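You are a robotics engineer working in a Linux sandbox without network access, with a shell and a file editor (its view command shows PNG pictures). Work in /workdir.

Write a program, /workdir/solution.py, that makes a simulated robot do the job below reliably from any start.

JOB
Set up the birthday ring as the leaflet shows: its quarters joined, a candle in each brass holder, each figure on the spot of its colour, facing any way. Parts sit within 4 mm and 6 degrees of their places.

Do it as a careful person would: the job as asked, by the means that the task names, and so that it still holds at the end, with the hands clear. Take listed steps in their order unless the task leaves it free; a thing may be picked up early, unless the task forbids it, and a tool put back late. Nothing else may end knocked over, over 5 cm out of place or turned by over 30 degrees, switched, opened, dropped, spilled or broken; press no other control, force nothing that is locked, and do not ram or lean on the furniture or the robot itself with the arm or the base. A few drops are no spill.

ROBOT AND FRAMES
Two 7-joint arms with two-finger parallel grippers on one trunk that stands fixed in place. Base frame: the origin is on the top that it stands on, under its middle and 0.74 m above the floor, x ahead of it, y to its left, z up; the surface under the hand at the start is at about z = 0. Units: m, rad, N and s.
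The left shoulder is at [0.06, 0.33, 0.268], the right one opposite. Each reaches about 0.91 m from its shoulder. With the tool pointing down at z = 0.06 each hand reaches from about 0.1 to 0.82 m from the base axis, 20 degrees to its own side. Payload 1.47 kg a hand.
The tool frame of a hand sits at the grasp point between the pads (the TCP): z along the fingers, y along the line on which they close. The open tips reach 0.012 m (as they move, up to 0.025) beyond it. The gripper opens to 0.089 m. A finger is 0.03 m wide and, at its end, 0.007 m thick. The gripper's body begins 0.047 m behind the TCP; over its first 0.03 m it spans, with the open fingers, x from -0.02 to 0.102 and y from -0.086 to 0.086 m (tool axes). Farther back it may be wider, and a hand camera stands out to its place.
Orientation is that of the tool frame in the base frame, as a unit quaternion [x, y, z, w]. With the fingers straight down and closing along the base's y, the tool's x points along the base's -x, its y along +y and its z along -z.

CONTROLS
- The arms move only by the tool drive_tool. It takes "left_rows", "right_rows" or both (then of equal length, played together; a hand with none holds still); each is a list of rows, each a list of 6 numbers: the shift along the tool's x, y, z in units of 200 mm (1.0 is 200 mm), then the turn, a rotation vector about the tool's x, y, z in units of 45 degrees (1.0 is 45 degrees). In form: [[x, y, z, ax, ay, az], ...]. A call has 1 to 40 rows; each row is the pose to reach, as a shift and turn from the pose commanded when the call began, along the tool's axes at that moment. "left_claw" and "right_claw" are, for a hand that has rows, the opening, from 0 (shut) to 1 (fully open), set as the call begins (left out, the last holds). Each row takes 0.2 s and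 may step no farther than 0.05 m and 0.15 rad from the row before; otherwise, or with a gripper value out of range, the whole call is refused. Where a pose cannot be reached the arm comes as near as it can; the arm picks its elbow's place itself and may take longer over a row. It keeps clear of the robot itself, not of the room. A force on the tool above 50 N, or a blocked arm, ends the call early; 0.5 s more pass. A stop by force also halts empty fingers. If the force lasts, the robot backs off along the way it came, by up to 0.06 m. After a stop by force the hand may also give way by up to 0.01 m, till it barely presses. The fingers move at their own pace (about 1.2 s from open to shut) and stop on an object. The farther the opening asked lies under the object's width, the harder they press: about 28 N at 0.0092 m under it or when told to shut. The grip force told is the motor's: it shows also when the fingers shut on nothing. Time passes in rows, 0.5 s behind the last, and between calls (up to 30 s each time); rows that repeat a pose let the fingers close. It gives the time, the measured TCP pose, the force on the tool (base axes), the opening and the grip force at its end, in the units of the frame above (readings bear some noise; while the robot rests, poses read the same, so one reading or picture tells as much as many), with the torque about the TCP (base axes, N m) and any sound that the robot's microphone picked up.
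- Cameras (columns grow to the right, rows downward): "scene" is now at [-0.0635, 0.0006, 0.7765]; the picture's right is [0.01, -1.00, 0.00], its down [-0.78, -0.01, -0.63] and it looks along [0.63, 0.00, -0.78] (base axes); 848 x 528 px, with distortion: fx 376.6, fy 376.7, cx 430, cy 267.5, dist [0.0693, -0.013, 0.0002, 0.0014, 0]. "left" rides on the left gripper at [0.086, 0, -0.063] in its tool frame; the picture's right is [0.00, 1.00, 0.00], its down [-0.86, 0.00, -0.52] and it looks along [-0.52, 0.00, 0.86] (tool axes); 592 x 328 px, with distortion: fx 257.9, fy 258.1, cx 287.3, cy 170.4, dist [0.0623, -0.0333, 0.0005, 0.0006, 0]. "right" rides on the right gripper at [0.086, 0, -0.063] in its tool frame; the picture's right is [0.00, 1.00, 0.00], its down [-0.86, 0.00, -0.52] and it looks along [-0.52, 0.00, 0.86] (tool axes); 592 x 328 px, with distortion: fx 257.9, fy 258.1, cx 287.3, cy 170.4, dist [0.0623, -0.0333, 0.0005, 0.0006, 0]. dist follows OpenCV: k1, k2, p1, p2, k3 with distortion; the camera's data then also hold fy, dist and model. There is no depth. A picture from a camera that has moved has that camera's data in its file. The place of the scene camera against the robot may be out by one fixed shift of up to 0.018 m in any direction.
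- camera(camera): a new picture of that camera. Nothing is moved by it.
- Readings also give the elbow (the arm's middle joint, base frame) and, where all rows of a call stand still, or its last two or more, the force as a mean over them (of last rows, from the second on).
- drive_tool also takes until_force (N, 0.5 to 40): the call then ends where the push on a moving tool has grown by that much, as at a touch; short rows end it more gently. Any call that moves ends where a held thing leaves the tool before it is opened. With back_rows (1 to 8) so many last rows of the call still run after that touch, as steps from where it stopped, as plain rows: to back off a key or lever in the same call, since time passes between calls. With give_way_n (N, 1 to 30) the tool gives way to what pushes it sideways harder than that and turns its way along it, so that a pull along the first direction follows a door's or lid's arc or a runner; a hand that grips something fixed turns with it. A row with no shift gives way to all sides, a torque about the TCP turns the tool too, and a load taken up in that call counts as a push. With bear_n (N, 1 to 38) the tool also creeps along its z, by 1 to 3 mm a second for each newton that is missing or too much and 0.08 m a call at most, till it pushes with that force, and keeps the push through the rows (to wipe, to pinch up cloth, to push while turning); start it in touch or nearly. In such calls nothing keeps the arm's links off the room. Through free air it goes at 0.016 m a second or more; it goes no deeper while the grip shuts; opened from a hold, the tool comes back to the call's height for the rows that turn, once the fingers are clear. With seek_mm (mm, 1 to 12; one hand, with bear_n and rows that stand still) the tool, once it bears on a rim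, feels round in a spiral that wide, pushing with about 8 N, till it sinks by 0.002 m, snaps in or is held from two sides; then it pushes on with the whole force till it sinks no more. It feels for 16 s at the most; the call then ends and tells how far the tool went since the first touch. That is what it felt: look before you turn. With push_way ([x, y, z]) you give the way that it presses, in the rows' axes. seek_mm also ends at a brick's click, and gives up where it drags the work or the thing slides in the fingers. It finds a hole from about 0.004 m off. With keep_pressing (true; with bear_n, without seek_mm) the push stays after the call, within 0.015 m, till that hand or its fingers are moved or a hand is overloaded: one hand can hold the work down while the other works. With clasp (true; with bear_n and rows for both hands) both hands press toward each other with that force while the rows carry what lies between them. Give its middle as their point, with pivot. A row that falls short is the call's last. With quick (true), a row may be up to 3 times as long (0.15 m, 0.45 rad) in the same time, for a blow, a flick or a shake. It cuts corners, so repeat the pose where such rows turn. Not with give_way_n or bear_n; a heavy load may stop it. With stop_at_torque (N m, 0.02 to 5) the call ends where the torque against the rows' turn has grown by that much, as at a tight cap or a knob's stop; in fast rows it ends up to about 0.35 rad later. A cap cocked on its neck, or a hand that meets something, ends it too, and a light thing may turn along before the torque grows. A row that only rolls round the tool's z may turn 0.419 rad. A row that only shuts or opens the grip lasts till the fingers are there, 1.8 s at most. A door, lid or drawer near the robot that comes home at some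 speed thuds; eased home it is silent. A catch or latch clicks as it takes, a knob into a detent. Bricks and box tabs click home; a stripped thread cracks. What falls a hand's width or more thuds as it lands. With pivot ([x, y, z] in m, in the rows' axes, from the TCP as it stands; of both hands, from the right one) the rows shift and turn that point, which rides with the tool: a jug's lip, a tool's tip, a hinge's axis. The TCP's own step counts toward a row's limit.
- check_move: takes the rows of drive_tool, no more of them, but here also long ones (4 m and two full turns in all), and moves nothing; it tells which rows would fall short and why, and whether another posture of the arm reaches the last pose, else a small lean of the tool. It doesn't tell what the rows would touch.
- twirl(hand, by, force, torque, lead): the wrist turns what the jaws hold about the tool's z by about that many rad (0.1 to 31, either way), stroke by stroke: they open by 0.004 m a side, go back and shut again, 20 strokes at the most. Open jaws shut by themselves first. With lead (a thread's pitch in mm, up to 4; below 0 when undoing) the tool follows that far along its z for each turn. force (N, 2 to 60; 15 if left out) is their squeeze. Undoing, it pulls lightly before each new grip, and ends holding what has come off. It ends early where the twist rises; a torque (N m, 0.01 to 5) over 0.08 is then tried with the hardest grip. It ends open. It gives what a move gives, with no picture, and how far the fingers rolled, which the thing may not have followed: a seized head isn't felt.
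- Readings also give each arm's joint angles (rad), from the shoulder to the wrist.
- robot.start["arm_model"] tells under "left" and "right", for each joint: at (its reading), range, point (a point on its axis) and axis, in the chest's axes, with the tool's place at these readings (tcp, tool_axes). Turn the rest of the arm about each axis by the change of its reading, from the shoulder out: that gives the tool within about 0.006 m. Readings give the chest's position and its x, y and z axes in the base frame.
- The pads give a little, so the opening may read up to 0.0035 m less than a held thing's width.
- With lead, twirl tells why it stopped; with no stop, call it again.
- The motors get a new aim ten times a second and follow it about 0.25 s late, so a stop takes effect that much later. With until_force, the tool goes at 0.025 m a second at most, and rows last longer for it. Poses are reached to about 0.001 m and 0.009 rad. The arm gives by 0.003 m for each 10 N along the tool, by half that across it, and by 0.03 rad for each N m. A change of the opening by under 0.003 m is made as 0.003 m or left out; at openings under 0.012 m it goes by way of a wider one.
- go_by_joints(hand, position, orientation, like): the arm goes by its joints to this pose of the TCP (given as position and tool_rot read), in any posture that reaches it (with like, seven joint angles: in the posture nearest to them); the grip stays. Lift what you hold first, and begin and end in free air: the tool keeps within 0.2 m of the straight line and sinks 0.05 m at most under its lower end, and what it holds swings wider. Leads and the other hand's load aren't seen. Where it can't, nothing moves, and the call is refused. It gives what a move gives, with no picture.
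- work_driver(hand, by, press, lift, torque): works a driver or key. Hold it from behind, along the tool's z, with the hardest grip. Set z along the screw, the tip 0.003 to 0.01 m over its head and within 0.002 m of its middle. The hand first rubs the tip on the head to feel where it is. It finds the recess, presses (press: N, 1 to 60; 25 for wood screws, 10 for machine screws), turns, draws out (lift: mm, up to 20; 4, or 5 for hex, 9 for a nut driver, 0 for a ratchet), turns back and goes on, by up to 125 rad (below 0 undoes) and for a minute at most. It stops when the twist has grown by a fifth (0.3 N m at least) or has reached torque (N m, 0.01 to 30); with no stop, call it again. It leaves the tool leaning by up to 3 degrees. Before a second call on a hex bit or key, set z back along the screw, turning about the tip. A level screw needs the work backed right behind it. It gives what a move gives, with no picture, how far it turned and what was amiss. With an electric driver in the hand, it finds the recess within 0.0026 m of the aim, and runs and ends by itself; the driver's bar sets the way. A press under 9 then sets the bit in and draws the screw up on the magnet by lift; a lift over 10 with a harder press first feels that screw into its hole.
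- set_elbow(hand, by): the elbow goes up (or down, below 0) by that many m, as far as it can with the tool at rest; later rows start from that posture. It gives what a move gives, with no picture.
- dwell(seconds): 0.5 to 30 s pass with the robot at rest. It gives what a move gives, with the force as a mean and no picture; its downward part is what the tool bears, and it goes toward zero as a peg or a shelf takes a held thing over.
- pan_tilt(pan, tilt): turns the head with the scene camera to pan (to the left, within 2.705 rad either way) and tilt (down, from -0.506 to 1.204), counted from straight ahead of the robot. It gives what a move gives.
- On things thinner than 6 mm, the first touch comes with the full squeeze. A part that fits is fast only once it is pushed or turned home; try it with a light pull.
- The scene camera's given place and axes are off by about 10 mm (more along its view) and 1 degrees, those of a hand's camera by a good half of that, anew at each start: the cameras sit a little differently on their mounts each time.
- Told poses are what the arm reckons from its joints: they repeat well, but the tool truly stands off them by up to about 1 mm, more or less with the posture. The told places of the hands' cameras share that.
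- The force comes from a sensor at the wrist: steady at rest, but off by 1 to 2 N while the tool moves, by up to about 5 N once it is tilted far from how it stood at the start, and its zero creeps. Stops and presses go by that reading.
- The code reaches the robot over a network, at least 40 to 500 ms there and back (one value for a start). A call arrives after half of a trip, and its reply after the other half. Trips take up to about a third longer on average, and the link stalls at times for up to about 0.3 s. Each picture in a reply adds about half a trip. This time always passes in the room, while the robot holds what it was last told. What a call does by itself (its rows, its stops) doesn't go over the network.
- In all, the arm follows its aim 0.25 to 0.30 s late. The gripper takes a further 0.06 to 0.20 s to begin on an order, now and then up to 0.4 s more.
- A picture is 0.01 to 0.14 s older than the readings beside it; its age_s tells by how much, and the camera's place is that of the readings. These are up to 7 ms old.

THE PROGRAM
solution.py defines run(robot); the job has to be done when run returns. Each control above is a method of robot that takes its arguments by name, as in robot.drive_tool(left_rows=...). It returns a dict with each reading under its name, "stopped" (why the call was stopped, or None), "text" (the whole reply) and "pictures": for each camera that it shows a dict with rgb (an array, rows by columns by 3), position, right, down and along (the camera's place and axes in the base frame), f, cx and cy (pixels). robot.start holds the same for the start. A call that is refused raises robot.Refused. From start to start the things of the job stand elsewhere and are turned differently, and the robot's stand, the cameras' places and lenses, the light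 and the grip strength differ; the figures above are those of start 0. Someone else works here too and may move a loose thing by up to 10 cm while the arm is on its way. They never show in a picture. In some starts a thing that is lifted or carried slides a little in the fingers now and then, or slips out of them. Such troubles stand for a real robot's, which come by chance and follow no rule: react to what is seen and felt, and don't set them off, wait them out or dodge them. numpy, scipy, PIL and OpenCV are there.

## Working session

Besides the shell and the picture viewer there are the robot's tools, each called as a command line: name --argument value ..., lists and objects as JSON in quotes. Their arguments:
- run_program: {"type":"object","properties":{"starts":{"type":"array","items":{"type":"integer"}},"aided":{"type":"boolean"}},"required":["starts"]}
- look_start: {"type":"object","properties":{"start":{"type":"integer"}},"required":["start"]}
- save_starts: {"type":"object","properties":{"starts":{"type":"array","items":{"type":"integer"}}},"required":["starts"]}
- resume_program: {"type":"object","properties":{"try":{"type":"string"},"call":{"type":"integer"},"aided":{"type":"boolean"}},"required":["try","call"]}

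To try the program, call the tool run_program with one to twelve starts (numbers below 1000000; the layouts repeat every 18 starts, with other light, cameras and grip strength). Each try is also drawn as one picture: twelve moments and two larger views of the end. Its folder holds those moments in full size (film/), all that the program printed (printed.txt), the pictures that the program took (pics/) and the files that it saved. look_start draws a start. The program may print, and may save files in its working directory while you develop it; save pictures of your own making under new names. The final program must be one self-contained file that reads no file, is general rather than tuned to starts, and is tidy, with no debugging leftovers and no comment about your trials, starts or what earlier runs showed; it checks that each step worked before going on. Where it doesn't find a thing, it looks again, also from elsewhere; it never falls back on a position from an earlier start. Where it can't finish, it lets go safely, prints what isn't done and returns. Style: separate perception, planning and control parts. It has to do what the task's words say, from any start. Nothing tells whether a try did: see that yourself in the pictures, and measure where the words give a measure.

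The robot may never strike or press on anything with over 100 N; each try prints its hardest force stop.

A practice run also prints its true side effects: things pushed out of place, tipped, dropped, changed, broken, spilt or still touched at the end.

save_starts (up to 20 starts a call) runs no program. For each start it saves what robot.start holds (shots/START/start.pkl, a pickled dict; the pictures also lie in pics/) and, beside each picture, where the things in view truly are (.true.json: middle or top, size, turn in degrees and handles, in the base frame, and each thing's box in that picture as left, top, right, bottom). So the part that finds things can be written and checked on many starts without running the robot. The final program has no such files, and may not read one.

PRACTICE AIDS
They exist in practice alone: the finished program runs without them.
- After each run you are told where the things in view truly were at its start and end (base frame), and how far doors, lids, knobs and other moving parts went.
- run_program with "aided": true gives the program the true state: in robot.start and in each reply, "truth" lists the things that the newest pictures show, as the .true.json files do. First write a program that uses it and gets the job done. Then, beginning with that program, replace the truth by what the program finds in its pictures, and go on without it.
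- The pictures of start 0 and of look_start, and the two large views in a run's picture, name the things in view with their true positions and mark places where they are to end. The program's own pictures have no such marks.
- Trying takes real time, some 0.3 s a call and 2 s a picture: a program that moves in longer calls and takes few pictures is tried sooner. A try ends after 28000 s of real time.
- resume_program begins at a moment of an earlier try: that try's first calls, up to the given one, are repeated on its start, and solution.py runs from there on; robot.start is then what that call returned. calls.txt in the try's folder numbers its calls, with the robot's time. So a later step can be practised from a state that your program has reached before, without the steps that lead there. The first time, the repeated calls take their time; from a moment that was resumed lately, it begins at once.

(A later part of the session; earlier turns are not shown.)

```bash
cd /workdir; cat src/i_plan.py src/k_arm.py
```

```text
# =============================================================================
# Planning: where the parts go and how they get there
# =============================================================================

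REGRASP_COST, FAILURE_COST = 1.5, 1.5


@dataclass(eq=False)
class Seat:
    """A place for a part: its pose, in its hosts' frames if it has any, and how deep it sinks in."""
    fits: list
    depth: float = 0
    final: bool = False
    cost: float = 0

    @property
    def hosts(self):
        return [host for host, _ in self.fits if host]

    @property
    def T(self):
        poses = [host.T @ local if host else local for host, local in self.fits]
        if len(poses) == 1:
            return pose(poses[0][:3, 3], rot_z(yaw_of(poses[0]))) if self.final else poses[0]
        own, wanted = self._joints(poses)
        axes = rot_z(np.arctan2(*np.subtract(*wanted)[1::-1]) - np.arctan2(*np.subtract(*own)[1::-1]))
        return pose(wanted.mean(0) - axes @ own.mean(0), axes)

    def _joints(self, poses):
        """A quarter's joints with its hosts: in its own frame, and where the hosts want them."""
        own = np.array([polar(RING_MIDDLE, -yaw_of(local) / 2) for _, local in self.fits])
        return own, np.array([apply(T, joint) for T, joint in zip(poses, own)])

    def misfit(self, part):
        """How far a part is off this seat: sideways, upwards and by its turn."""
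        own, wanted = np.zeros((1, 3)), self.T[None, :3, 3]
        height, turn = part.T[2, 3] - self.T[2, 3], tilt_of(part.T)
        if part.kind in QUARTERS:
            if self.hosts:
                own, wanted = self._joints([host.T @ local for host, local in self.fits])
            height = apply(part.T, [polar(RING_MIDDLE, end * DEG) for end in (-45, 45)])[:, 2].max()
            turn = max(turn, abs(wrap(yaw_of(part.T) - yaw_of(self.T))))
        return np.linalg.norm((apply(part.T, own) - wanted)[:, :2], axis=1).max(), height, turn


def seats_for(scene, part, site):
    """The places in the ring that are ready to take a part."""
    placed = [other for other in scene.parts if other.placed and other is not part]
    if part.kind in QUARTERS:
        turns = [(host, wrap(QUARTERS[part.kind][0] - QUARTERS[host.kind][0]))
                 for host in placed if host.kind in QUARTERS]
        fits = [(host, pose(axes=rot_z(turn))) for host, turn in turns if abs(turn) < 2]
        if fits:
            return [Seat(fits, RING_HEIGHT, True)]
        return [Seat([(None, site)], 0, True)] if part.kind == "blue" else []
    if part.kind == "candle":
        seats = [Seat([(host, pose(HOLES["holder"][0]))], HOLDER_HEIGHT - CANDLE_SEAT, True)
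                 for host in placed if host.kind == "holder"]
    else:
        seats = [Seat([(host, pose(hole))], PEG_LENGTH, True) for host in placed if host.kind in QUARTERS
                 for hole, spot in zip(HOLES[host.kind], (*QUARTERS[host.kind][1:], None))
                 if spot == FIGURES.get(part.kind)]
    return [seat for seat in seats if not any(
        other.kind == part.kind and np.linalg.norm(other.T[:3, 3] - seat.T[:3, 3]) < 0.02 for other in placed)]


@dataclass
class Move:
    """A planned pick and place."""
    part: Part
    arm: "Arm"
    grasp: Grasp
    pick: Access
    seat: Seat
    release: Access
    cost: float

    @property
    def blockers(self):
        return self.pick.blockers + self.release.blockers

    @property
    def low_points(self):
        """Points of the part and of the hand where they pass so low that other parts could be in the way."""
        probes = np.concatenate([self.grasp.hand.probes, apply(inverse(self.grasp.T), self.part.shape.probes)])
        points = np.concatenate([apply(T, probes) for T in self.pick.way + self.release.way])
        return points[points[:, 2] < 0.115]


class Planner:
    """Chooses the ring's site and, for each part, the arm, the grasp and the next place."""

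    def __init__(self, scene, arms):
        self.scene, self.arms, self.site = scene, arms, None
        self.failed_picks = []

    def choose_site(self):
        """Sets the ring's pose: clear of the furniture, in reach of both arms, with little to move."""
        scene = self.scene
        floor = Floor(scene, scene.parts)
        cells = np.argwhere(np.kron((floor.room > RING_OUTER - 0.02) & (floor.level == 0), np.ones((8, 8))))
        places = np.c_[(cells + 0.5) * floor.CELL / 8 + floor.corner, np.zeros(len(cells))]
        costs = np.zeros(len(places))
        for name, wish in (("peg board", 0.02), ("quarter board", 0.015), ("leaflet", 0.05)):
            if scene.furniture[name].T is not None:
                gaps = np.linalg.norm(scene.furniture[name].offsets(places), axis=1) - RING_OUTER
                costs += 3 * np.maximum(1 - gaps / wish, 0) ** 2 + 10 * np.maximum(1 - gaps / (6 * MM), 0) ** 2
        for arm in self.arms:
            reach = np.linalg.norm((places - arm.kinematics.shoulder)[:, :2], axis=1) + RING_MIDDLE
            costs += (np.maximum(reach - 0.64, 0) / 0.04) ** 2
        sites, left = [], np.argsort(costs)
        while len(left) and len(sites) < 10 * len(SPINS):
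            place = places[left[0]]
            sites += [(costs[left[0]] + self._site_cost(shifted(spin, place)), shifted(spin, place)) for spin in SPINS]
            left = left[np.linalg.norm(places[left] - place, axis=1) > 0.011]
        self.site = min(sites, key=lambda pair: pair[0])[1] if sites else None

    def adopt_site(self, blue):
        """Takes the blue quarter's pose as the site if it lies there or is joined; returns whether it did."""
        own = pose(blue.T[:3, 3] * (1, 1, 0), rot_z(yaw_of(blue.T)))
        shift, turn = difference(self.site, blue.T, blue.middle)
        joined = any(part.T is not None and difference(own @ pose(axes=rot_z(QUARTERS[part.kind][0])),
                                                       part.T, part.middle)[0] < 8 * MM
                     for part in self.scene.parts if part.kind in ("red", "green"))
        if joined or (shift < 6 * MM and turn < 3 * DEG):
            self.site = own
        return self.site is own

    def _site_cost(self, site):
        """What hinders the quarters at a site; only the first of them can be set close to the tall peg board."""
        cost, gone, in_way, board = 0, [], set(), self.scene.furniture["peg board"]
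        for kind, (turn, *_) in QUARTERS.items():
            gone += self.scene.of_kind(kind)
            around, T = Surroundings(self.scene, gone), site @ pose(axes=rot_z(turn))
            grasp = min(grasps_of(kind)[0], key=lambda grasp: grasp.cost + grasp.T[2, 2])
            gaps = around.measure(shape_of(kind), T, {}, only_loose=True)
            around.measure(hand_shape(round(grasp.opening / MM), True), T @ grasp.T, gaps)
            in_way |= {thing for thing, gap in gaps.items() if gap < 3 * MM and thing.kind not in FURNITURE}
            cost += min(3, crowding({thing: gap for thing, gap in gaps.items() if thing not in in_way}, 8 * MM)[0])
            if kind != "blue" and board.T is not None:
                gap = np.linalg.norm(board.offsets(apply(T, shape_of(kind).corners)), axis=1).min()
                cost += (4 if kind == "yellow" else 2) * max(0, 1 - gap / 0.01)
        return cost + sum(3 if thing.kind in QUARTERS else 1.5 * thing.upright for thing in in_way)

    def best_move(self, part, seats, budget=np.inf):
        """The cheapest way to take a part to one of the seats in one grasp; None if there is none."""
        around, (grasps, local) = Surroundings(self.scene, [part]), grasps_of(part.kind)
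        tools, best = levelled(part) @ local, None
        if not seats:
            return None
        at_end = lean_costs(seats[0].T @ local)
        base = np.array([grasp.cost for grasp in grasps]) + lean_costs(tools)
        base[tools[:, 2, 3] + 0.023 * tools[:, 2, 2] - 0.0135 * np.abs(tools[:, 2, 0]) < 1 * MM] = np.inf
        for failed in self.failed_picks:
            base += FAILURE_COST * (np.abs((tools - failed) * (1, 1, 1, 20)).max((1, 2)) < 0.4)
        costs = np.array([base + arm_costs(arm, tools) for arm in self.arms])
        floor, crowded = min(seat.cost for seat in seats), {}
        for flat in np.argsort(costs + at_end, axis=None):
            which, index = np.unravel_index(flat, costs.shape)
            arm, grasp, spent = self.arms[which], grasps[index], costs[which, index]
            limit = best.cost - 0.6 if best else budget
            if not spent + at_end[index] + floor < limit:
                break
            left = limit - spent
            pick = find_access(around, arm.kinematics, tools[index], grasp, part.shape, left - at_end[index] - floor)
            if not pick:
                continue
            pick.cost += hiding_cost(around, tools[index], part.middle)
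            found = self.best_release(around, arm, part, grasp, seats, left - pick.cost, crowded)
            if found:
                seat, release, cost = found
                best = Move(part, arm, grasp, pick, seat, release, spent + pick.cost + cost)
        return best

    def best_release(self, around, arm, part, grasp, seats, budget=np.inf, crowded=None):
        """The cheapest seat for a held part: the seat, the way to it and their cost; or None."""
        crowded = {} if crowded is None else crowded
        spins = SPINS if part.kind not in QUARTERS and tilt_of(seats[0].T) < 0.1 else SPINS[:1]
        tools = np.concatenate([seat.T @ spins @ grasp.T for seat in seats])
        costs = np.repeat([seat.cost for seat in seats], len(spins)) + lean_costs(tools) + arm_costs(arm, tools)
        best = None
        for index in np.argsort(costs)[:400]:
            seat = seats[index // len(spins)]
            limit = best[2] - 0.3 if best else budget
            if costs[index] >= limit:
                break
            left = limit - costs[index]
            if seat not in crowded:
                crowded[seat] = crowding(around.measure(part.shape, seat.T, {}, only_loose=True), 4 * MM)
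            extra, blockers = crowded[seat]
            release = find_access(around, arm.kinematics, tools[index], grasp, part.shape, left - extra)
            if release:
                release.blockers += blockers
                extra += hiding_cost(around, tools[index], seat.T[:3, 3] + seat.depth * UP, seat.hosts)
                if release.cost + extra < left:
                    best = seat, release, costs[index] + release.cost + extra
        return best

    def resting_seats(self, part, attitude, yaws, keep_off=NOWHERE, count=16):
        """Roomy level spots for a part in an attitude, clear of the given points and of the ring's site."""
        poses, room = Floor(self.scene, [part], keep_off).spots(part.shape, attitude, yaws)
        middles = poses[:, :3, :3] @ part.shape.middle + poses[:, :3, 3]
        standing = tilt_of(pose(axes=attitude)) < 0.1
        wish = 0.025 if part.kind in QUARTERS else 0.05 if standing else 0.07
        costs = 2 * np.maximum(0, 1 - room / wish) ** 2 + np.where(room < 8 * MM, np.inf, 0)
        costs += np.linalg.norm(middles - part.middle, axis=1) + np.maximum(0.38 - middles[:, 0], 0) * 25
        left_reach, right_reach = (np.linalg.norm((middles - arm.kinematics.shoulder)[:, :2], axis=1)
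                                   for arm in self.arms)
        costs += (np.maximum(np.minimum(left_reach, right_reach) - 0.62, 0) / 0.06) ** 2
        if standing:
            outline = part.shape.probes[::1 + len(part.shape.probes) // 60]
            points = outline @ poses[:, :3, :3].transpose(0, 2, 1) + poses[:, None, :3, 3] - self.site[:3, 3]
            costs += 4 * (np.linalg.norm(points[..., :2], axis=2).min(1) < RING_OUTER + 0.02)
            costs += 3 * (part.kind == "candle")
        chosen = []
        for index in np.argsort(costs)[:3000]:
            apart = np.linalg.norm(middles[chosen] - middles[index], axis=1) > 0.05
            if np.isfinite(costs[index]) and len(chosen) < count and (
                    apart | (np.abs(poses[chosen, :3, :3] - poses[index, :3, :3]).max((1, 2)) > 0.3)).all():
                chosen.append(index)
        return [Seat([(None, poses[index])], cost=costs[index]) for index in chosen]

    def standing_seats(self, part, keep_off=NOWHERE, count=16):
        """Free places where a part can stand; a candle is safest in a hole of the peg board."""
        if part.kind in QUARTERS:
            yaws = yaw_of(part.T) + np.arange(12) * 30 * DEG
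            return self.resting_seats(part, np.eye(3), yaws, keep_off, 2 * count)
        seats, board = self.resting_seats(part, np.eye(3), [0], keep_off, count), self.scene.furniture["peg board"]
        if part.kind == "candle" and board.T is not None:
            taken = np.concatenate([keep_off, *(apply(other.T, other.shape.probes) for other in self.scene.parts
                                                if other.T is not None and other is not part)])
            for hole in HOLES["peg board"]:
                room = np.linalg.norm((taken - apply(board.T, hole))[:, :2], axis=1).min(initial=1)
                if room > 0.025:
                    seats.append(Seat([(board, pose(hole))], PEG_LENGTH, cost=0.05 / room))
        return sorted(seats, key=lambda seat: seat.cost)

    def set_aside(self, part, keep_off=NOWHERE):
        """The next move on a part's way to stand upright at a free place, or None."""
        best = self.best_move(part, self.standing_seats(part, keep_off), np.inf if part.upright else 12)
        if part.upright or part.kind in QUARTERS or (best and best.cost < 8):
            return best
        attitude = lying_attitude(part.kind, levelled(part))
        stops = [seat for yaw in np.arange(8) * 45 * DEG for seat in self.resting_seats(part, attitude, [yaw], count=4)]
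        return self.by_way_of(part, stops, lambda: self.standing_seats(part, keep_off), best) or best

    def by_way_of(self, part, stops, goals, rival):
        """A move to that stop from which a part gets to its goals best; None if the rival move is better."""
        origin, scored = part.T, []
        for stop in stops:
            part.T = stop.T
            after = self.best_move(part, goals(), min([14] + [other.cost + 0.5 for other in scored]))
            part.T = origin
            if after:
                scored.append(Seat(stop.fits, stop.depth, cost=after.cost + stop.cost / 3))
        return self.best_move(part, scored, rival.cost - REGRASP_COST if rival else np.inf)

    def way_into(self, arm, tool):
        """A free way for an arm and its load into a tool pose, or None."""
        access = find_access(Surroundings(self.scene, [arm.load]), arm.kinematics, tool, arm.grasp, arm.load.shape)
        return access.way if access and not access.blockers else None

    def plan_rest(self, arm):
        """A free spot for what an arm holds, standing or else lying, and the way to it; or None."""
        part = arm.load
        part.T = arm.aim @ inverse(arm.grasp.T)
        around, choices = Surroundings(self.scene, [part]), [self.standing_seats(part, count=30)]
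        if part.kind not in QUARTERS:
            yaws = np.arange(8) * 45 * DEG
            choices.append(self.resting_seats(part, lying_attitude(part.kind, part.T), yaws, count=30))
        for seats in filter(None, choices):
            found = self.best_release(around, arm, part, arm.grasp, seats, BLOCKER_COST + 2)
            if found and not found[1].blockers:
                return found[:2]
        return None

    def next_move(self, part):
        """The next move on a part's way into the ring: there at once, or first upright or to a better place."""
        seats = seats_for(self.scene, part, self.site)
        if not seats:
            return None
        if not part.upright:
            return self.set_aside(part) or self.best_move(part, seats)
        direct = self.best_move(part, seats)
        if direct and (part.kind not in QUARTERS or direct.cost < 5):
            return direct
        stops = self.standing_seats(part, apply(part.T, part.shape.probes), 6)
        return self.by_way_of(part, stops, lambda: seats, direct) or direct


def lying_attitude(kind, T):
    """How a part lies on a level place, with that side up which is the upper one in a pose."""
    if kind in FIGURES:
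        return rot_x(np.copysign(95 * DEG, T[2, 1]))
    return rot_y(-(77 if kind == "holder" else 90) * DEG) @ rot_z(-np.arctan2(T[2, 1], T[2, 0]))


def arm_costs(arm, tools):
    """Small costs for rolling the wrist far and for changing arms; infinite where it can't reach."""
    away = tools[:, :3, 3] - arm.kinematics.shoulder
    wrist = np.linalg.norm(away - 0.25 * tools[:, :3, 2], axis=1)
    azimuth = np.arctan2(tools[:, 0, 1], -tools[:, 1, 1])
    roll = np.abs(wrap(azimuth - np.arctan2(away[:, 1], away[:, 0])))
    return np.where(wrist < 0.73, 0.12 * roll + 0.4 * arm.parked + np.maximum(wrist - 0.66, 0) * 15, np.inf)


def hiding_cost(around, tool, point, hosts=()):
    """A cost if a part other than the hosts would stand between a point and the camera of a hand above a pose."""
    sight = np.linspace(point, apply(shifted(tool, 0.03 * UP), CAMERA_PLACE), 30)[3:]
    return 0.7 * any(part.kind not in QUARTERS and part not in hosts
                     and part.shape.distance(apply(inverse(part.T), sight)) < 4 * MM for part in around.parts)


# =============================================================================
# Control: the arms
# =============================================================================

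PARKING = {"left": pose((0.44, 0.40, 0.32), tool_axes(0)), "right": pose((0.50, -0.42, 0.30), tool_axes(0))}
# The force that counts as a touch, that with which pegs are pressed, and how far the arm sags by each newton.
TOUCH, PRESS, SAG = 4.0, 5.0, 0.5 * MM


class Mishap(Exception):
    """Something is not as it was expected, so the scene has to be looked at and planned anew."""


class Arm:
    """Moves one hand to poses in the base frame and takes its pictures."""

    def __init__(self, robot, side):
        self.robot, self.side, self.reading = robot, side, robot.start
        self.kinematics = Kinematics(robot.start["arm_model"][side], robot.start["chest position"])
        self.camera = Camera()
        self.told_aim = self.told
        self.parked = False
        self.view = None
        self.load = self.grasp = None

    def read(self, name):
        return np.array(self.reading[f"{self.side}_{name}"])

    @property
    def told(self):
        return pose(self.read("position"), Rotation.from_quat(self.read("tool_rot")).as_matrix())

    @property
    def T(self):
        return shifted(self.told, self.camera.offset)

    @property
    def aim(self):
        return shifted(self.told_aim, self.camera.offset)

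    @property
    def joints(self):
        return self.read("joint angles")

    @property
    def gap(self):
        return float(self.read("finger_gap"))

    def drive(self, poses, gap=None, **options):
        """Plays poses as rows of one call; returns whether the hand got to the last."""
        steps = [inverse(self.aim) @ T for T in poses]
        options[f"{self.side}_rows"] = [
            [*(step[:3, 3] / 0.2).tolist(), *(rotation_vector(step[:3, :3]) / (45 * DEG)).tolist()]
            for step in steps]
        if gap is not None:
            options[f"{self.side}_claw"] = float(np.clip(gap / MAX_GAP, 0, 1))
        return self._note(self.robot.drive_tool(**options), poses[-1])

    def _note(self, reading, goal):
        """Takes in the reply to a move; returns whether the hand got to the goal."""
        self.reading, self.parked = reading, False
        text = self.reading["text"]
        arrived = not (self.reading["stopped"] or "out of reach" in text or "leant on" in text)
        self.kinematics.margin += 1 * MM * ("upper arm leant on" in text)
        self.told_aim = shifted(goal, -self.camera.offset)
        if not arrived or np.linalg.norm((self.told_aim - self.told)[:3, 3]) > 2.5 * MM:
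            self.told_aim = self.told
        if self.load and self.gap < self.grasp.width - 6 * MM:
            load, self.load = self.load, None
            load.T = self.T @ inverse(self.grasp.T)
            load.forget()
            raise Mishap(f"the {load.kind} slipped out of the fingers")
        return arrived

    def go(self, corners, step=0.04, **options):
        """Goes through poses on straight lines; returns whether the hand got to the last."""
        poses = [T for start, end in zip([self.aim, *corners], corners) for T in line(start, end, step)]
        return all(self.drive(poses[start:start + 20], **options) for start in range(0, len(poses), 20))

    def sweep(self, postures, end):
        """Goes by the joints through postures, the last of which is that of a pose; returns whether it got there."""
        steps = [joints for start, corner in zip([self.joints, *postures], postures)
                 if corner is postures[-1] or np.abs(corner - start).max() > 0.01
                 for joints in self.kinematics.between(start, corner, 0.5)]
        goals = [self.kinematics.forward(joints)[0] for joints in steps[:-1]] + [end]
        return all(self._step(joints, goal) for joints, goal in zip(steps, goals))

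    def _step(self, joints, goal):
        try:
            reading = self.robot.go_by_joints(
                hand=self.side, position=(goal[:3, 3] - self.camera.offset).tolist(), like=joints.tolist(),
                orientation=Rotation.from_matrix(goal[:3, :3]).as_quat().tolist())
        except self.robot.Refused:
            return self.go([goal], 0.08, until_force=10)
        return self._note(reading, goal)

    def feel(self, corners, step=0.04, force=TOUCH):
        """Goes slowly through poses and stops at a touch; returns whether there was none."""
        return self.go(corners, step=step, until_force=force)

    def press(self, rows, **options):
        """Lets the hand sink till it bears on something, and eases off there."""
        down = -UP @ self.aim[:3, :3]
        self.drive([self.aim] * rows, bear_n=PRESS, push_way=down.tolist(), **options)
        self.told_aim = self.told
        if not self.reading["stopped"]:
            self.told_aim = shifted(self.told, -PRESS * SAG * UP)

    def set_gap(self, gap):
        self.drive([self.aim], gap)

    def look(self):
        picture = self.robot.camera(camera=self.side)["pictures"][self.side]
        self.view = View(picture, self.camera, self.told, self.gap)
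        if self.load:
            self.load.T = self.view.tool @ inverse(self.grasp.T)
        return self.view


class Pilot:
    """Takes the hands through the free space of the scene, one at a time."""

    def __init__(self, robot, scene):
        self.scene = scene
        self.arms = self.left, self.right = Arm(robot, "left"), Arm(robot, "right")

    def travel(self, arm, end, gap=None, posture=None):
        """Parks the other hand and brings this one to a pose and an opening."""
        for other in self.arms:
            if other is not arm:
                self.park(other)
        self._travel(arm, end, gap, posture)

    def park(self, arm):
        if not arm.parked:
            self._travel(arm, PARKING[arm.side])
            arm.parked = True

    def _travel(self, arm, end, gap=None, posture=None):
        around = Surroundings(self.scene, [arm.load])
        posture = around.posture(arm.kinematics, end) if posture is None else posture
        for attempt in range(0 if posture is None else 4):
            if attempt:
                self._draw_back(arm, gap)
            carried = [(hand_shape(round(arm.gap / MM)), np.eye(4))]
            if arm.load:
                carried.append((arm.load.shape, inverse(arm.grasp.T)))
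            route = find_route(around, arm.kinematics, arm.joints, posture, carried)
            if route:
                if not arm.sweep(route, end):
                    raise Mishap(f"the {arm.side} hand was stopped on its way")
                if gap and abs(gap - arm.gap) > 2 * MM:
                    arm.set_gap(gap)
                return
        raise Mishap(f"there is no free way for the {arm.side} hand")

    @staticmethod
    def _draw_back(arm, gap):
        """Frees a hand that is hemmed in: up a little, towards the shoulder, and with the fingers nearer."""
        if arm.aim[2, 3] < 0.25:
            arm.feel([shifted(arm.aim, polar(-0.015, arm.kinematics.heading(arm.aim[:3, 3])) + 0.03 * UP)])
        if gap and gap < arm.gap:
            arm.set_gap(gap)
```

```bash
cd /workdir; cat src/l_look.py src/m_handle.py
```

```text
# =============================================================================
# Control: looking
# =============================================================================

# Poses that scan the work area, as x, y, z and the camera's azimuth in degrees.
SCAN = {"right": ((0.58, -0.10, 0.19, 90), (0.66, -0.05, 0.19, 0), (0.68, -0.27, 0.19, 0),
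                  (0.56, -0.33, 0.19, -90), (0.50, -0.42, 0.30, 0)),
        "left": ((0.48, 0.17, 0.19, -90), (0.64, 0.17, 0.19, -90), (0.68, 0.10, 0.19, 0), (0.68, 0.30, 0.19, 0),
                 (0.66, 0.35, 0.20, 90), (0.50, 0.35, 0.20, 90), (0.50, 0.28, 0.19, 150))}
# Poses round the blue quarter that calibrate the right camera, as azimuth, pitch and
# roll in degrees and distance; the left hand mirrors them.
ORBIT = ((0, 0, 0, 0.11), (-60, 20, 0, 0.14), (-100, 0, 0, 0.12),
         (20, 0, 22, 0.15), (80, -15, 0, 0.15), (125, 0, 0, 0.14))
# Beyond this y the left hand is among the things on the counter. The lanes, as x and z,
# lead out between the coffee mill and the nutcracker.
TABLE_SIDE, LANES = 0.44, ((0.335, 0.43), (0.37, 0.46), (0.30, 0.49), (0.335, 0.52))
# Where the left hand rolls out of its first posture, well away from the counter.
UNWOUND = pose((0.42, 0.26, 0.32), tool_axes(0))
OVERVIEW = {"right": pose((0.56, -0.05, 0.28), tool_axes(0)), "left": pose((0.56, 0.08, 0.26), tool_axes(0))}


class Lookout:
    """Moves the hands' cameras about in order to find the things and to measure them."""

    def __init__(self, pilot, scene):
        self.pilot, self.scene = pilot, scene

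    def first_survey(self):
        """Calibrates both cameras on the blue quarter and finds everything, from high above."""
        left, right = self.pilot.arms
        self._leave_counter(left)
        views = self._views_from(left, [UNWOUND, PARKING["left"]])[1:]
        blues = []
        for arm in (right, left):
            orbit, blue = self._calibrate(arm)
            views += orbit[:2] + self._views_from(arm, self._scan(arm))
            matching = [view for view in orbit + views
                        if view.camera is arm.camera and agreement([view], shape_of("blue"), blue) > 0.3]
            blues.append(apply(calibrate(matching, shape_of("blue"), blue), shape_of("blue").middle))
        right.parked = True
        if np.linalg.norm(blues[0] - blues[1]) < 4 * MM:
            left.camera.offset = left.camera.offset + blues[0] - blues[1]
        self.scene.find_table(views)
        self.scene.find(views)

    @staticmethod
    def _leave_counter(arm):
        """Feels a hand that starts out to the left into a free lane, up it and across to the table."""
        if arm.aim[1, 3] < TABLE_SIDE:
            return
        for x, height in LANES:
            (own_x, y, z), axes = arm.aim[:3, 3], arm.aim[:3, :3]
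            if not arm.feel([pose((x, y, min(z + abs(x - own_x), height)), axes)], 0.02):
                continue
            arm.feel([pose((x, y, height), axes)])
            turn = rot_z(-arm.kinematics.heading(arm.aim[:3, 3]))
            if arm.aim[2, 3] > height - 0.08 and arm.feel([pose((x, 0.32, height), turn @ axes)]):
                return
        raise Mishap("the left hand finds no way from the counter to the table")

    def _calibrate(self, arm):
        """Returns an overview, views all round the blue quarter, and its pose."""
        shape, mirror = shape_of("blue"), 1 if arm.side == "right" else -1
        for attempt in range(4):
            views = self._views_from(arm, [shifted(OVERVIEW[arm.side], (0, 0.04 * mirror * attempt, 0))])
            search = Search(views, (0.33, -0.25, 0.02), (0.75, 0.25, 0.02))
            guesses = search.candidates(shape, "blue", [np.eye(3)], [0], (1, 1, 0, 0, 0, 1), 1 + attempt)
            if not guesses:
                continue
            point = np.clip(apply(guesses[0], shape.middle), (0.45, -0.14, 0), (0.6, 0.14, 1))
            poses = []
            for azimuth, pitch, roll, distance in ORBIT:
                axes = tool_axes(mirror * azimuth * DEG) @ rot_y(pitch * DEG) @ rot_x(mirror * roll * DEG)
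                poses.append(pose(point + 5 * MM * UP - distance * axes[:, 2], axes))
            orbit = self._views_from(arm, poses)
            blue = calibrate(orbit, shape, guesses[0])
            if sum(agreement([view], shape, blue) > 0.75 for view in orbit) >= max(4, len(orbit) - 1):
                return views + orbit, blue
            arm.camera.correction, arm.camera.offset = np.eye(4), np.zeros(3)
        raise Mishap(f"the {arm.side} camera could not be calibrated on the blue quarter")

    @staticmethod
    def _scan(arm):
        return [pose(row[:3], tool_axes(row[3] * DEG)) for row in SCAN[arm.side]]

    @staticmethod
    def _views_from(arm, poses):
        """Views from those of the poses that are in reach; they lie so high that the ways between them are free."""
        views = []
        for T in poses:
            posture = arm.kinematics.posture(T)
            if posture is not None:
                arm.sweep([posture], T)
                views.append(arm.look())
        return views

    def _visit(self, arm, poses):
        """Views from those of the poses to which there is a free way."""
        views = []
        for T in poses:
            try:
                self.pilot.travel(arm, T, MAX_GAP)
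            except Mishap:
                continue
            views.append(arm.look())
        return views

    def views_of(self, point, count):
        """Views of a point from several sides, by the arm at work if it can take them."""
        around = Surroundings(self.scene)
        options = [(arm, find_viewpoints(around, arm.kinematics, arm.view, point, count)) for arm in self.pilot.arms]
        arm, poses = min(options, key=lambda option: (
            np.linalg.norm(point - option[0].kinematics.shoulder) + 0.15 * option[0].parked - len(option[1])))
        if poses and np.linalg.norm(poses[0] - arm.aim) > np.linalg.norm(poses[-1] - arm.aim):
            poses.reverse()
        return self._visit(arm, poses)

    def search_near(self, point):
        """Looks again at all that lies round a point, and searches there for what is lost."""
        views = self.views_of(point, 4)
        self.scene.update(views, [part for part in self.scene.parts
                                  if part.T is not None and np.linalg.norm(part.middle - point) < 0.12])
        reach = np.array([0.2, 0.2, 1])
        area = np.clip([point - reach, point + reach], *WORK_AREA)
        if views and self.scene.lost():
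            self.scene.find(views, area)

    def search_everywhere(self):
        """Scans the whole work area again."""
        views = []
        for arm in sorted(self.pilot.arms, key=lambda arm: arm.parked):
            views += self._visit(arm, [OVERVIEW[arm.side], *self._scan(arm)])
        self.scene.update(views)
        self.scene.find(views)

    def inspect(self, site):
        """Measures all parts of the ring anew, each from several sides."""
        arm, views = self.pilot.right, []
        for turn in np.arange(-120, 121, 60) * DEG:
            azimuth = arm.kinematics.heading(site[:3, 3]) + turn
            views += self._visit(arm, [pose(site[:3, 3] + polar(0.03, azimuth) + 0.19 * UP, tool_axes(azimuth))])
        self.scene.update(views, [part for part in self.scene.parts
                                  if part.T is not None and np.linalg.norm(part.middle - site[:3, 3]) < 0.16])
        if views and self.scene.lost():
            self.scene.find(views)


# =============================================================================
# Control: taking and putting
# =============================================================================

HOVER = 6 * MM
SUNK = 4 * MM
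MOST_SLIDE = 12 * MM


class Handler:
    """Carries out planned moves by sight and by touch."""

    def __init__(self, pilot, planner, scene):
        self.pilot, self.planner, self.scene = pilot, planner, scene

    def take(self, move):
        """Grips a part and lifts it; returns False if a look shows that the plan doesn't fit it."""
        arm, part, grasp, way = move.arm, move.part, move.grasp, move.pick.way
        self.pilot.travel(arm, way[-1], grasp.opening, move.pick.posture)
        try:
            way = self._approach(arm, part, way)
            if way:
                self._grip(arm, part, grasp, way[0])
        finally:
            if not arm.load:
                self._retreat(arm, way or move.pick.way)
        if way and not arm.feel([way[2], way[-1]], force=15):
            raise Mishap(f"the {part.kind} is caught")
        return bool(way)

    def _approach(self, arm, part, way):
        """Goes down to a part with a look from afar and one from near; returns the way, or None if it is off."""
        for level in (self._outlook(arm, way, part.middle), 2):
            if level < len(way) - 1 and not arm.feel([way[level]]):
                raise Mishap(f"something is in the way above the {part.kind}")
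            planned, middle = part.T, part.middle
            self._watch(arm, [part])
            shift, turn = difference(planned, part.T, middle)
            if shift > 3 * MM or turn > 8 * DEG:
                return None
            way = [part.T @ inverse(planned) @ T for T in way]
        return [arm.aim @ inverse(arm.view.tool) @ T for T in way]

    def _grip(self, arm, part, grasp, tool):
        """Feels the fingers down beside a part and closes them on it."""
        if not (arm.feel([shifted(tool, 4 * MM * UP)]) and arm.feel([tool], 2 * MM)):
            if arm.T[2, 3] - tool[2, 3] > 3 * MM:
                raise Mishap(f"the fingers met something beside the {part.kind}")
            arm.go([shifted(arm.aim, 1 * MM * UP)])
        arm.set_gap(0)
        arm.load, arm.grasp, part.placed = part, grasp, False
        if not (-4.5 * MM < arm.gap - grasp.width < 2.5 * MM
                and (self._measure_load(arm, 0) or self.scene.hides(part, arm.view))):
            arm.load = None
            arm.set_gap(grasp.opening)
            raise Mishap(f"the fingers did not close on the {part.kind} as they should")

    def put(self, arm, seat, release):
        """Brings the held part into its seat, lets go and looks at the result."""
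        part, way, slack = arm.load, release.way, MOST_SLIDE
        self.pilot.travel(arm, way[-1], posture=release.posture)
        if part.kind in QUARTERS and seat.hosts:
            self._watch(arm, seat.hosts)
        if not arm.feel([shifted(way[0], max(seat.depth + HOVER, 0.015) * UP)]):
            arm.feel([shifted(arm.aim, HOVER * UP)])
        for attempt in range(6):
            tool, way = self._hover(arm, seat, way, slack)
            height = self._lower(arm, seat, tool, attempt)
            if height < SUNK or not seat.depth:
                break
            excess = height - seat.depth
            if 1.8 * MM < abs(excess) < MOST_SLIDE and (attempt == 0 or excess > 0) and part.kind not in QUARTERS:
                arm.grasp = Grasp(inverse(shifted(arm.T @ inverse(arm.grasp.T), -excess * UP)) @ arm.T, arm.grasp.width)
                height, slack = height - excess, 0
            arm.feel([shifted(arm.T, (max(seat.depth - height, 0) + HOVER / 2) * UP)], 5 * MM, 10)
        else:
            raise Mishap(f"the {part.kind} does not go in")
        sunk = arm.T @ inverse(arm.grasp.T)
        part.T, arm.load = shifted(sunk, -height * UP), None
        arm.drive([arm.T], arm.grasp.opening)
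        way = [shifted(T, arm.aim[:3, 3] - way[0][:3, 3]) for T in way]
        self._retreat(arm, way[:self._outlook(arm, way, part.middle) + 1])
        self._watch(arm, [*seat.hosts, part])

    def _hover(self, arm, seat, way, slack):
        """Brings the held part right over its seat; returns the tool's pose in the seat and the way there."""
        part = arm.load
        for _ in range(4):
            if not self._measure_load(arm, slack) and seat.final:
                raise Mishap(f"the {part.kind} does not sit in the fingers as it should")
            self._compare(arm, seat.hosts)
            tool = (seat.T if part.kind in QUARTERS else aligned(part.T, seat.T)) @ arm.grasp.T
            shift, turn = difference(way[0], tool, way[0][:3, 3])
            if shift > 5 * MM or turn > 5 * DEG:
                way = self.planner.way_into(arm, tool)
                if not way:
                    raise Mishap(f"the {part.kind} has shifted too far in the fingers")
            above = shifted(arm.aim @ inverse(arm.view.tool) @ tool, (seat.depth + HOVER / 2) * UP)
            near = np.linalg.norm((above - arm.aim)[:2, 3]) < 4 * MM and difference(above, arm.aim, UP)[1] < 4 * DEG
            if not arm.feel([shifted(above, (0 if near else HOVER / 2) * UP)], 5 * MM):
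                arm.feel([shifted(arm.aim, HOVER / 2 * UP)])
            if near:
                return tool, way
        raise Mishap(f"the {part.kind} could not be brought over its place")

    def _lower(self, arm, seat, tool, attempt):
        """Lowers the held part as far as it goes; returns how far above its seat it then is."""
        def height():
            return arm.T[2, 3] - tool[2, 3]

        def sink():
            arm.feel([shifted(arm.aim, -(height() + 8 * MM) * UP)], 2.5 * MM)

        quarter = arm.load.kind in QUARTERS
        if seat.depth and not quarter:
            arm.press(20, give_way_n=1)
        else:
            sink()
        if seat.depth and height() > seat.depth - 4 * MM and attempt % 2:
            arm.press(2, seek_mm=4)
        if SUNK < height() < seat.depth - 4 * MM:
            arm.press(15, give_way_n=1)
        for _ in range(4 if quarter and seat.final else 0):
            if height() < 2.5 * MM or not self._draw_off_board(arm, seat, height()):
                break
            sink()
        return height()

    def _draw_off_board(self, arm, seat, height):
        """Draws a quarter aside, with those that it has joined, if it may lie on a board's edge; returns if so."""
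        low = height < BOARD_HEIGHT + 1.5 * MM
        board = self.scene.furniture["quarter board" if low else "peg board"]
        if (board.T is None or (seat.hosts and not low)
                or np.linalg.norm(board.offsets(apply(seat.T, arm.load.shape.corners)), axis=1).min() > 8 * MM):
            return False
        arm.feel([shifted(arm.T, (max(board.shape.corners[:, 2].max() - height, 0) + 1.5 * MM) * UP)], force=10)
        arm.feel([shifted(arm.aim, 2 * MM * unit(board.offsets(seat.T[:3, 3])))], force=6)
        return True

    def set_down(self, arm):
        """Frees the hand of its load: at a free spot if it can, otherwise where it is."""
        arm.feel([shifted(arm.aim, 0.03 * UP)], force=10)
        plan = self.planner.plan_rest(arm)
        if plan:
            try:
                self.put(arm, *plan)
            except Mishap:
                pass
        if arm.load:
            part = arm.load
            arm.feel([pose(np.r_[arm.aim[:2, 3], 0.025], arm.aim[:3, :3])], 5 * MM)
            part.T, arm.load = arm.T @ inverse(arm.grasp.T), None
            part.forget()
            arm.set_gap(arm.grasp.opening)
            arm.feel([shifted(arm.aim, 0.08 * UP)])

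    @staticmethod
    def _outlook(arm, way, point):
        """The last pose of a way from which the camera has a point well in its picture."""
        return max([index for index in range(3, len(way)) if arm.view.would_frame(way[index], point)]
                   or [len(way) - 1])

    @staticmethod
    def _retreat(arm, way):
        arm.feel([T for T in (way[2], way[-1]) if T[2, 3] > arm.aim[2, 3]] or [way[-1]], force=10)

    def _measure_load(self, arm, slack):
        """Looks at how the held part sits in the fingers; returns whether that could be made out."""
        part, view = arm.load, arm.look()
        held = fit_held(view, part.shape, inverse(arm.grasp.T), slack, self.scene.known([part]))
        if held is not None:
            arm.grasp, part.T = Grasp(inverse(held), arm.grasp.width), view.tool @ held
        return held is not None

    def _watch(self, arm, parts):
        arm.look()
        self._compare(arm, parts)

    def _compare(self, arm, parts):
        """Measures these parts in the hand's last picture, and checks that the others are still there."""
        for part in self.scene.update([arm.view], parts, arm.load):
            if part in parts or not arm.load:
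                raise Mishap(f"the {part.kind} is not where it was")
```

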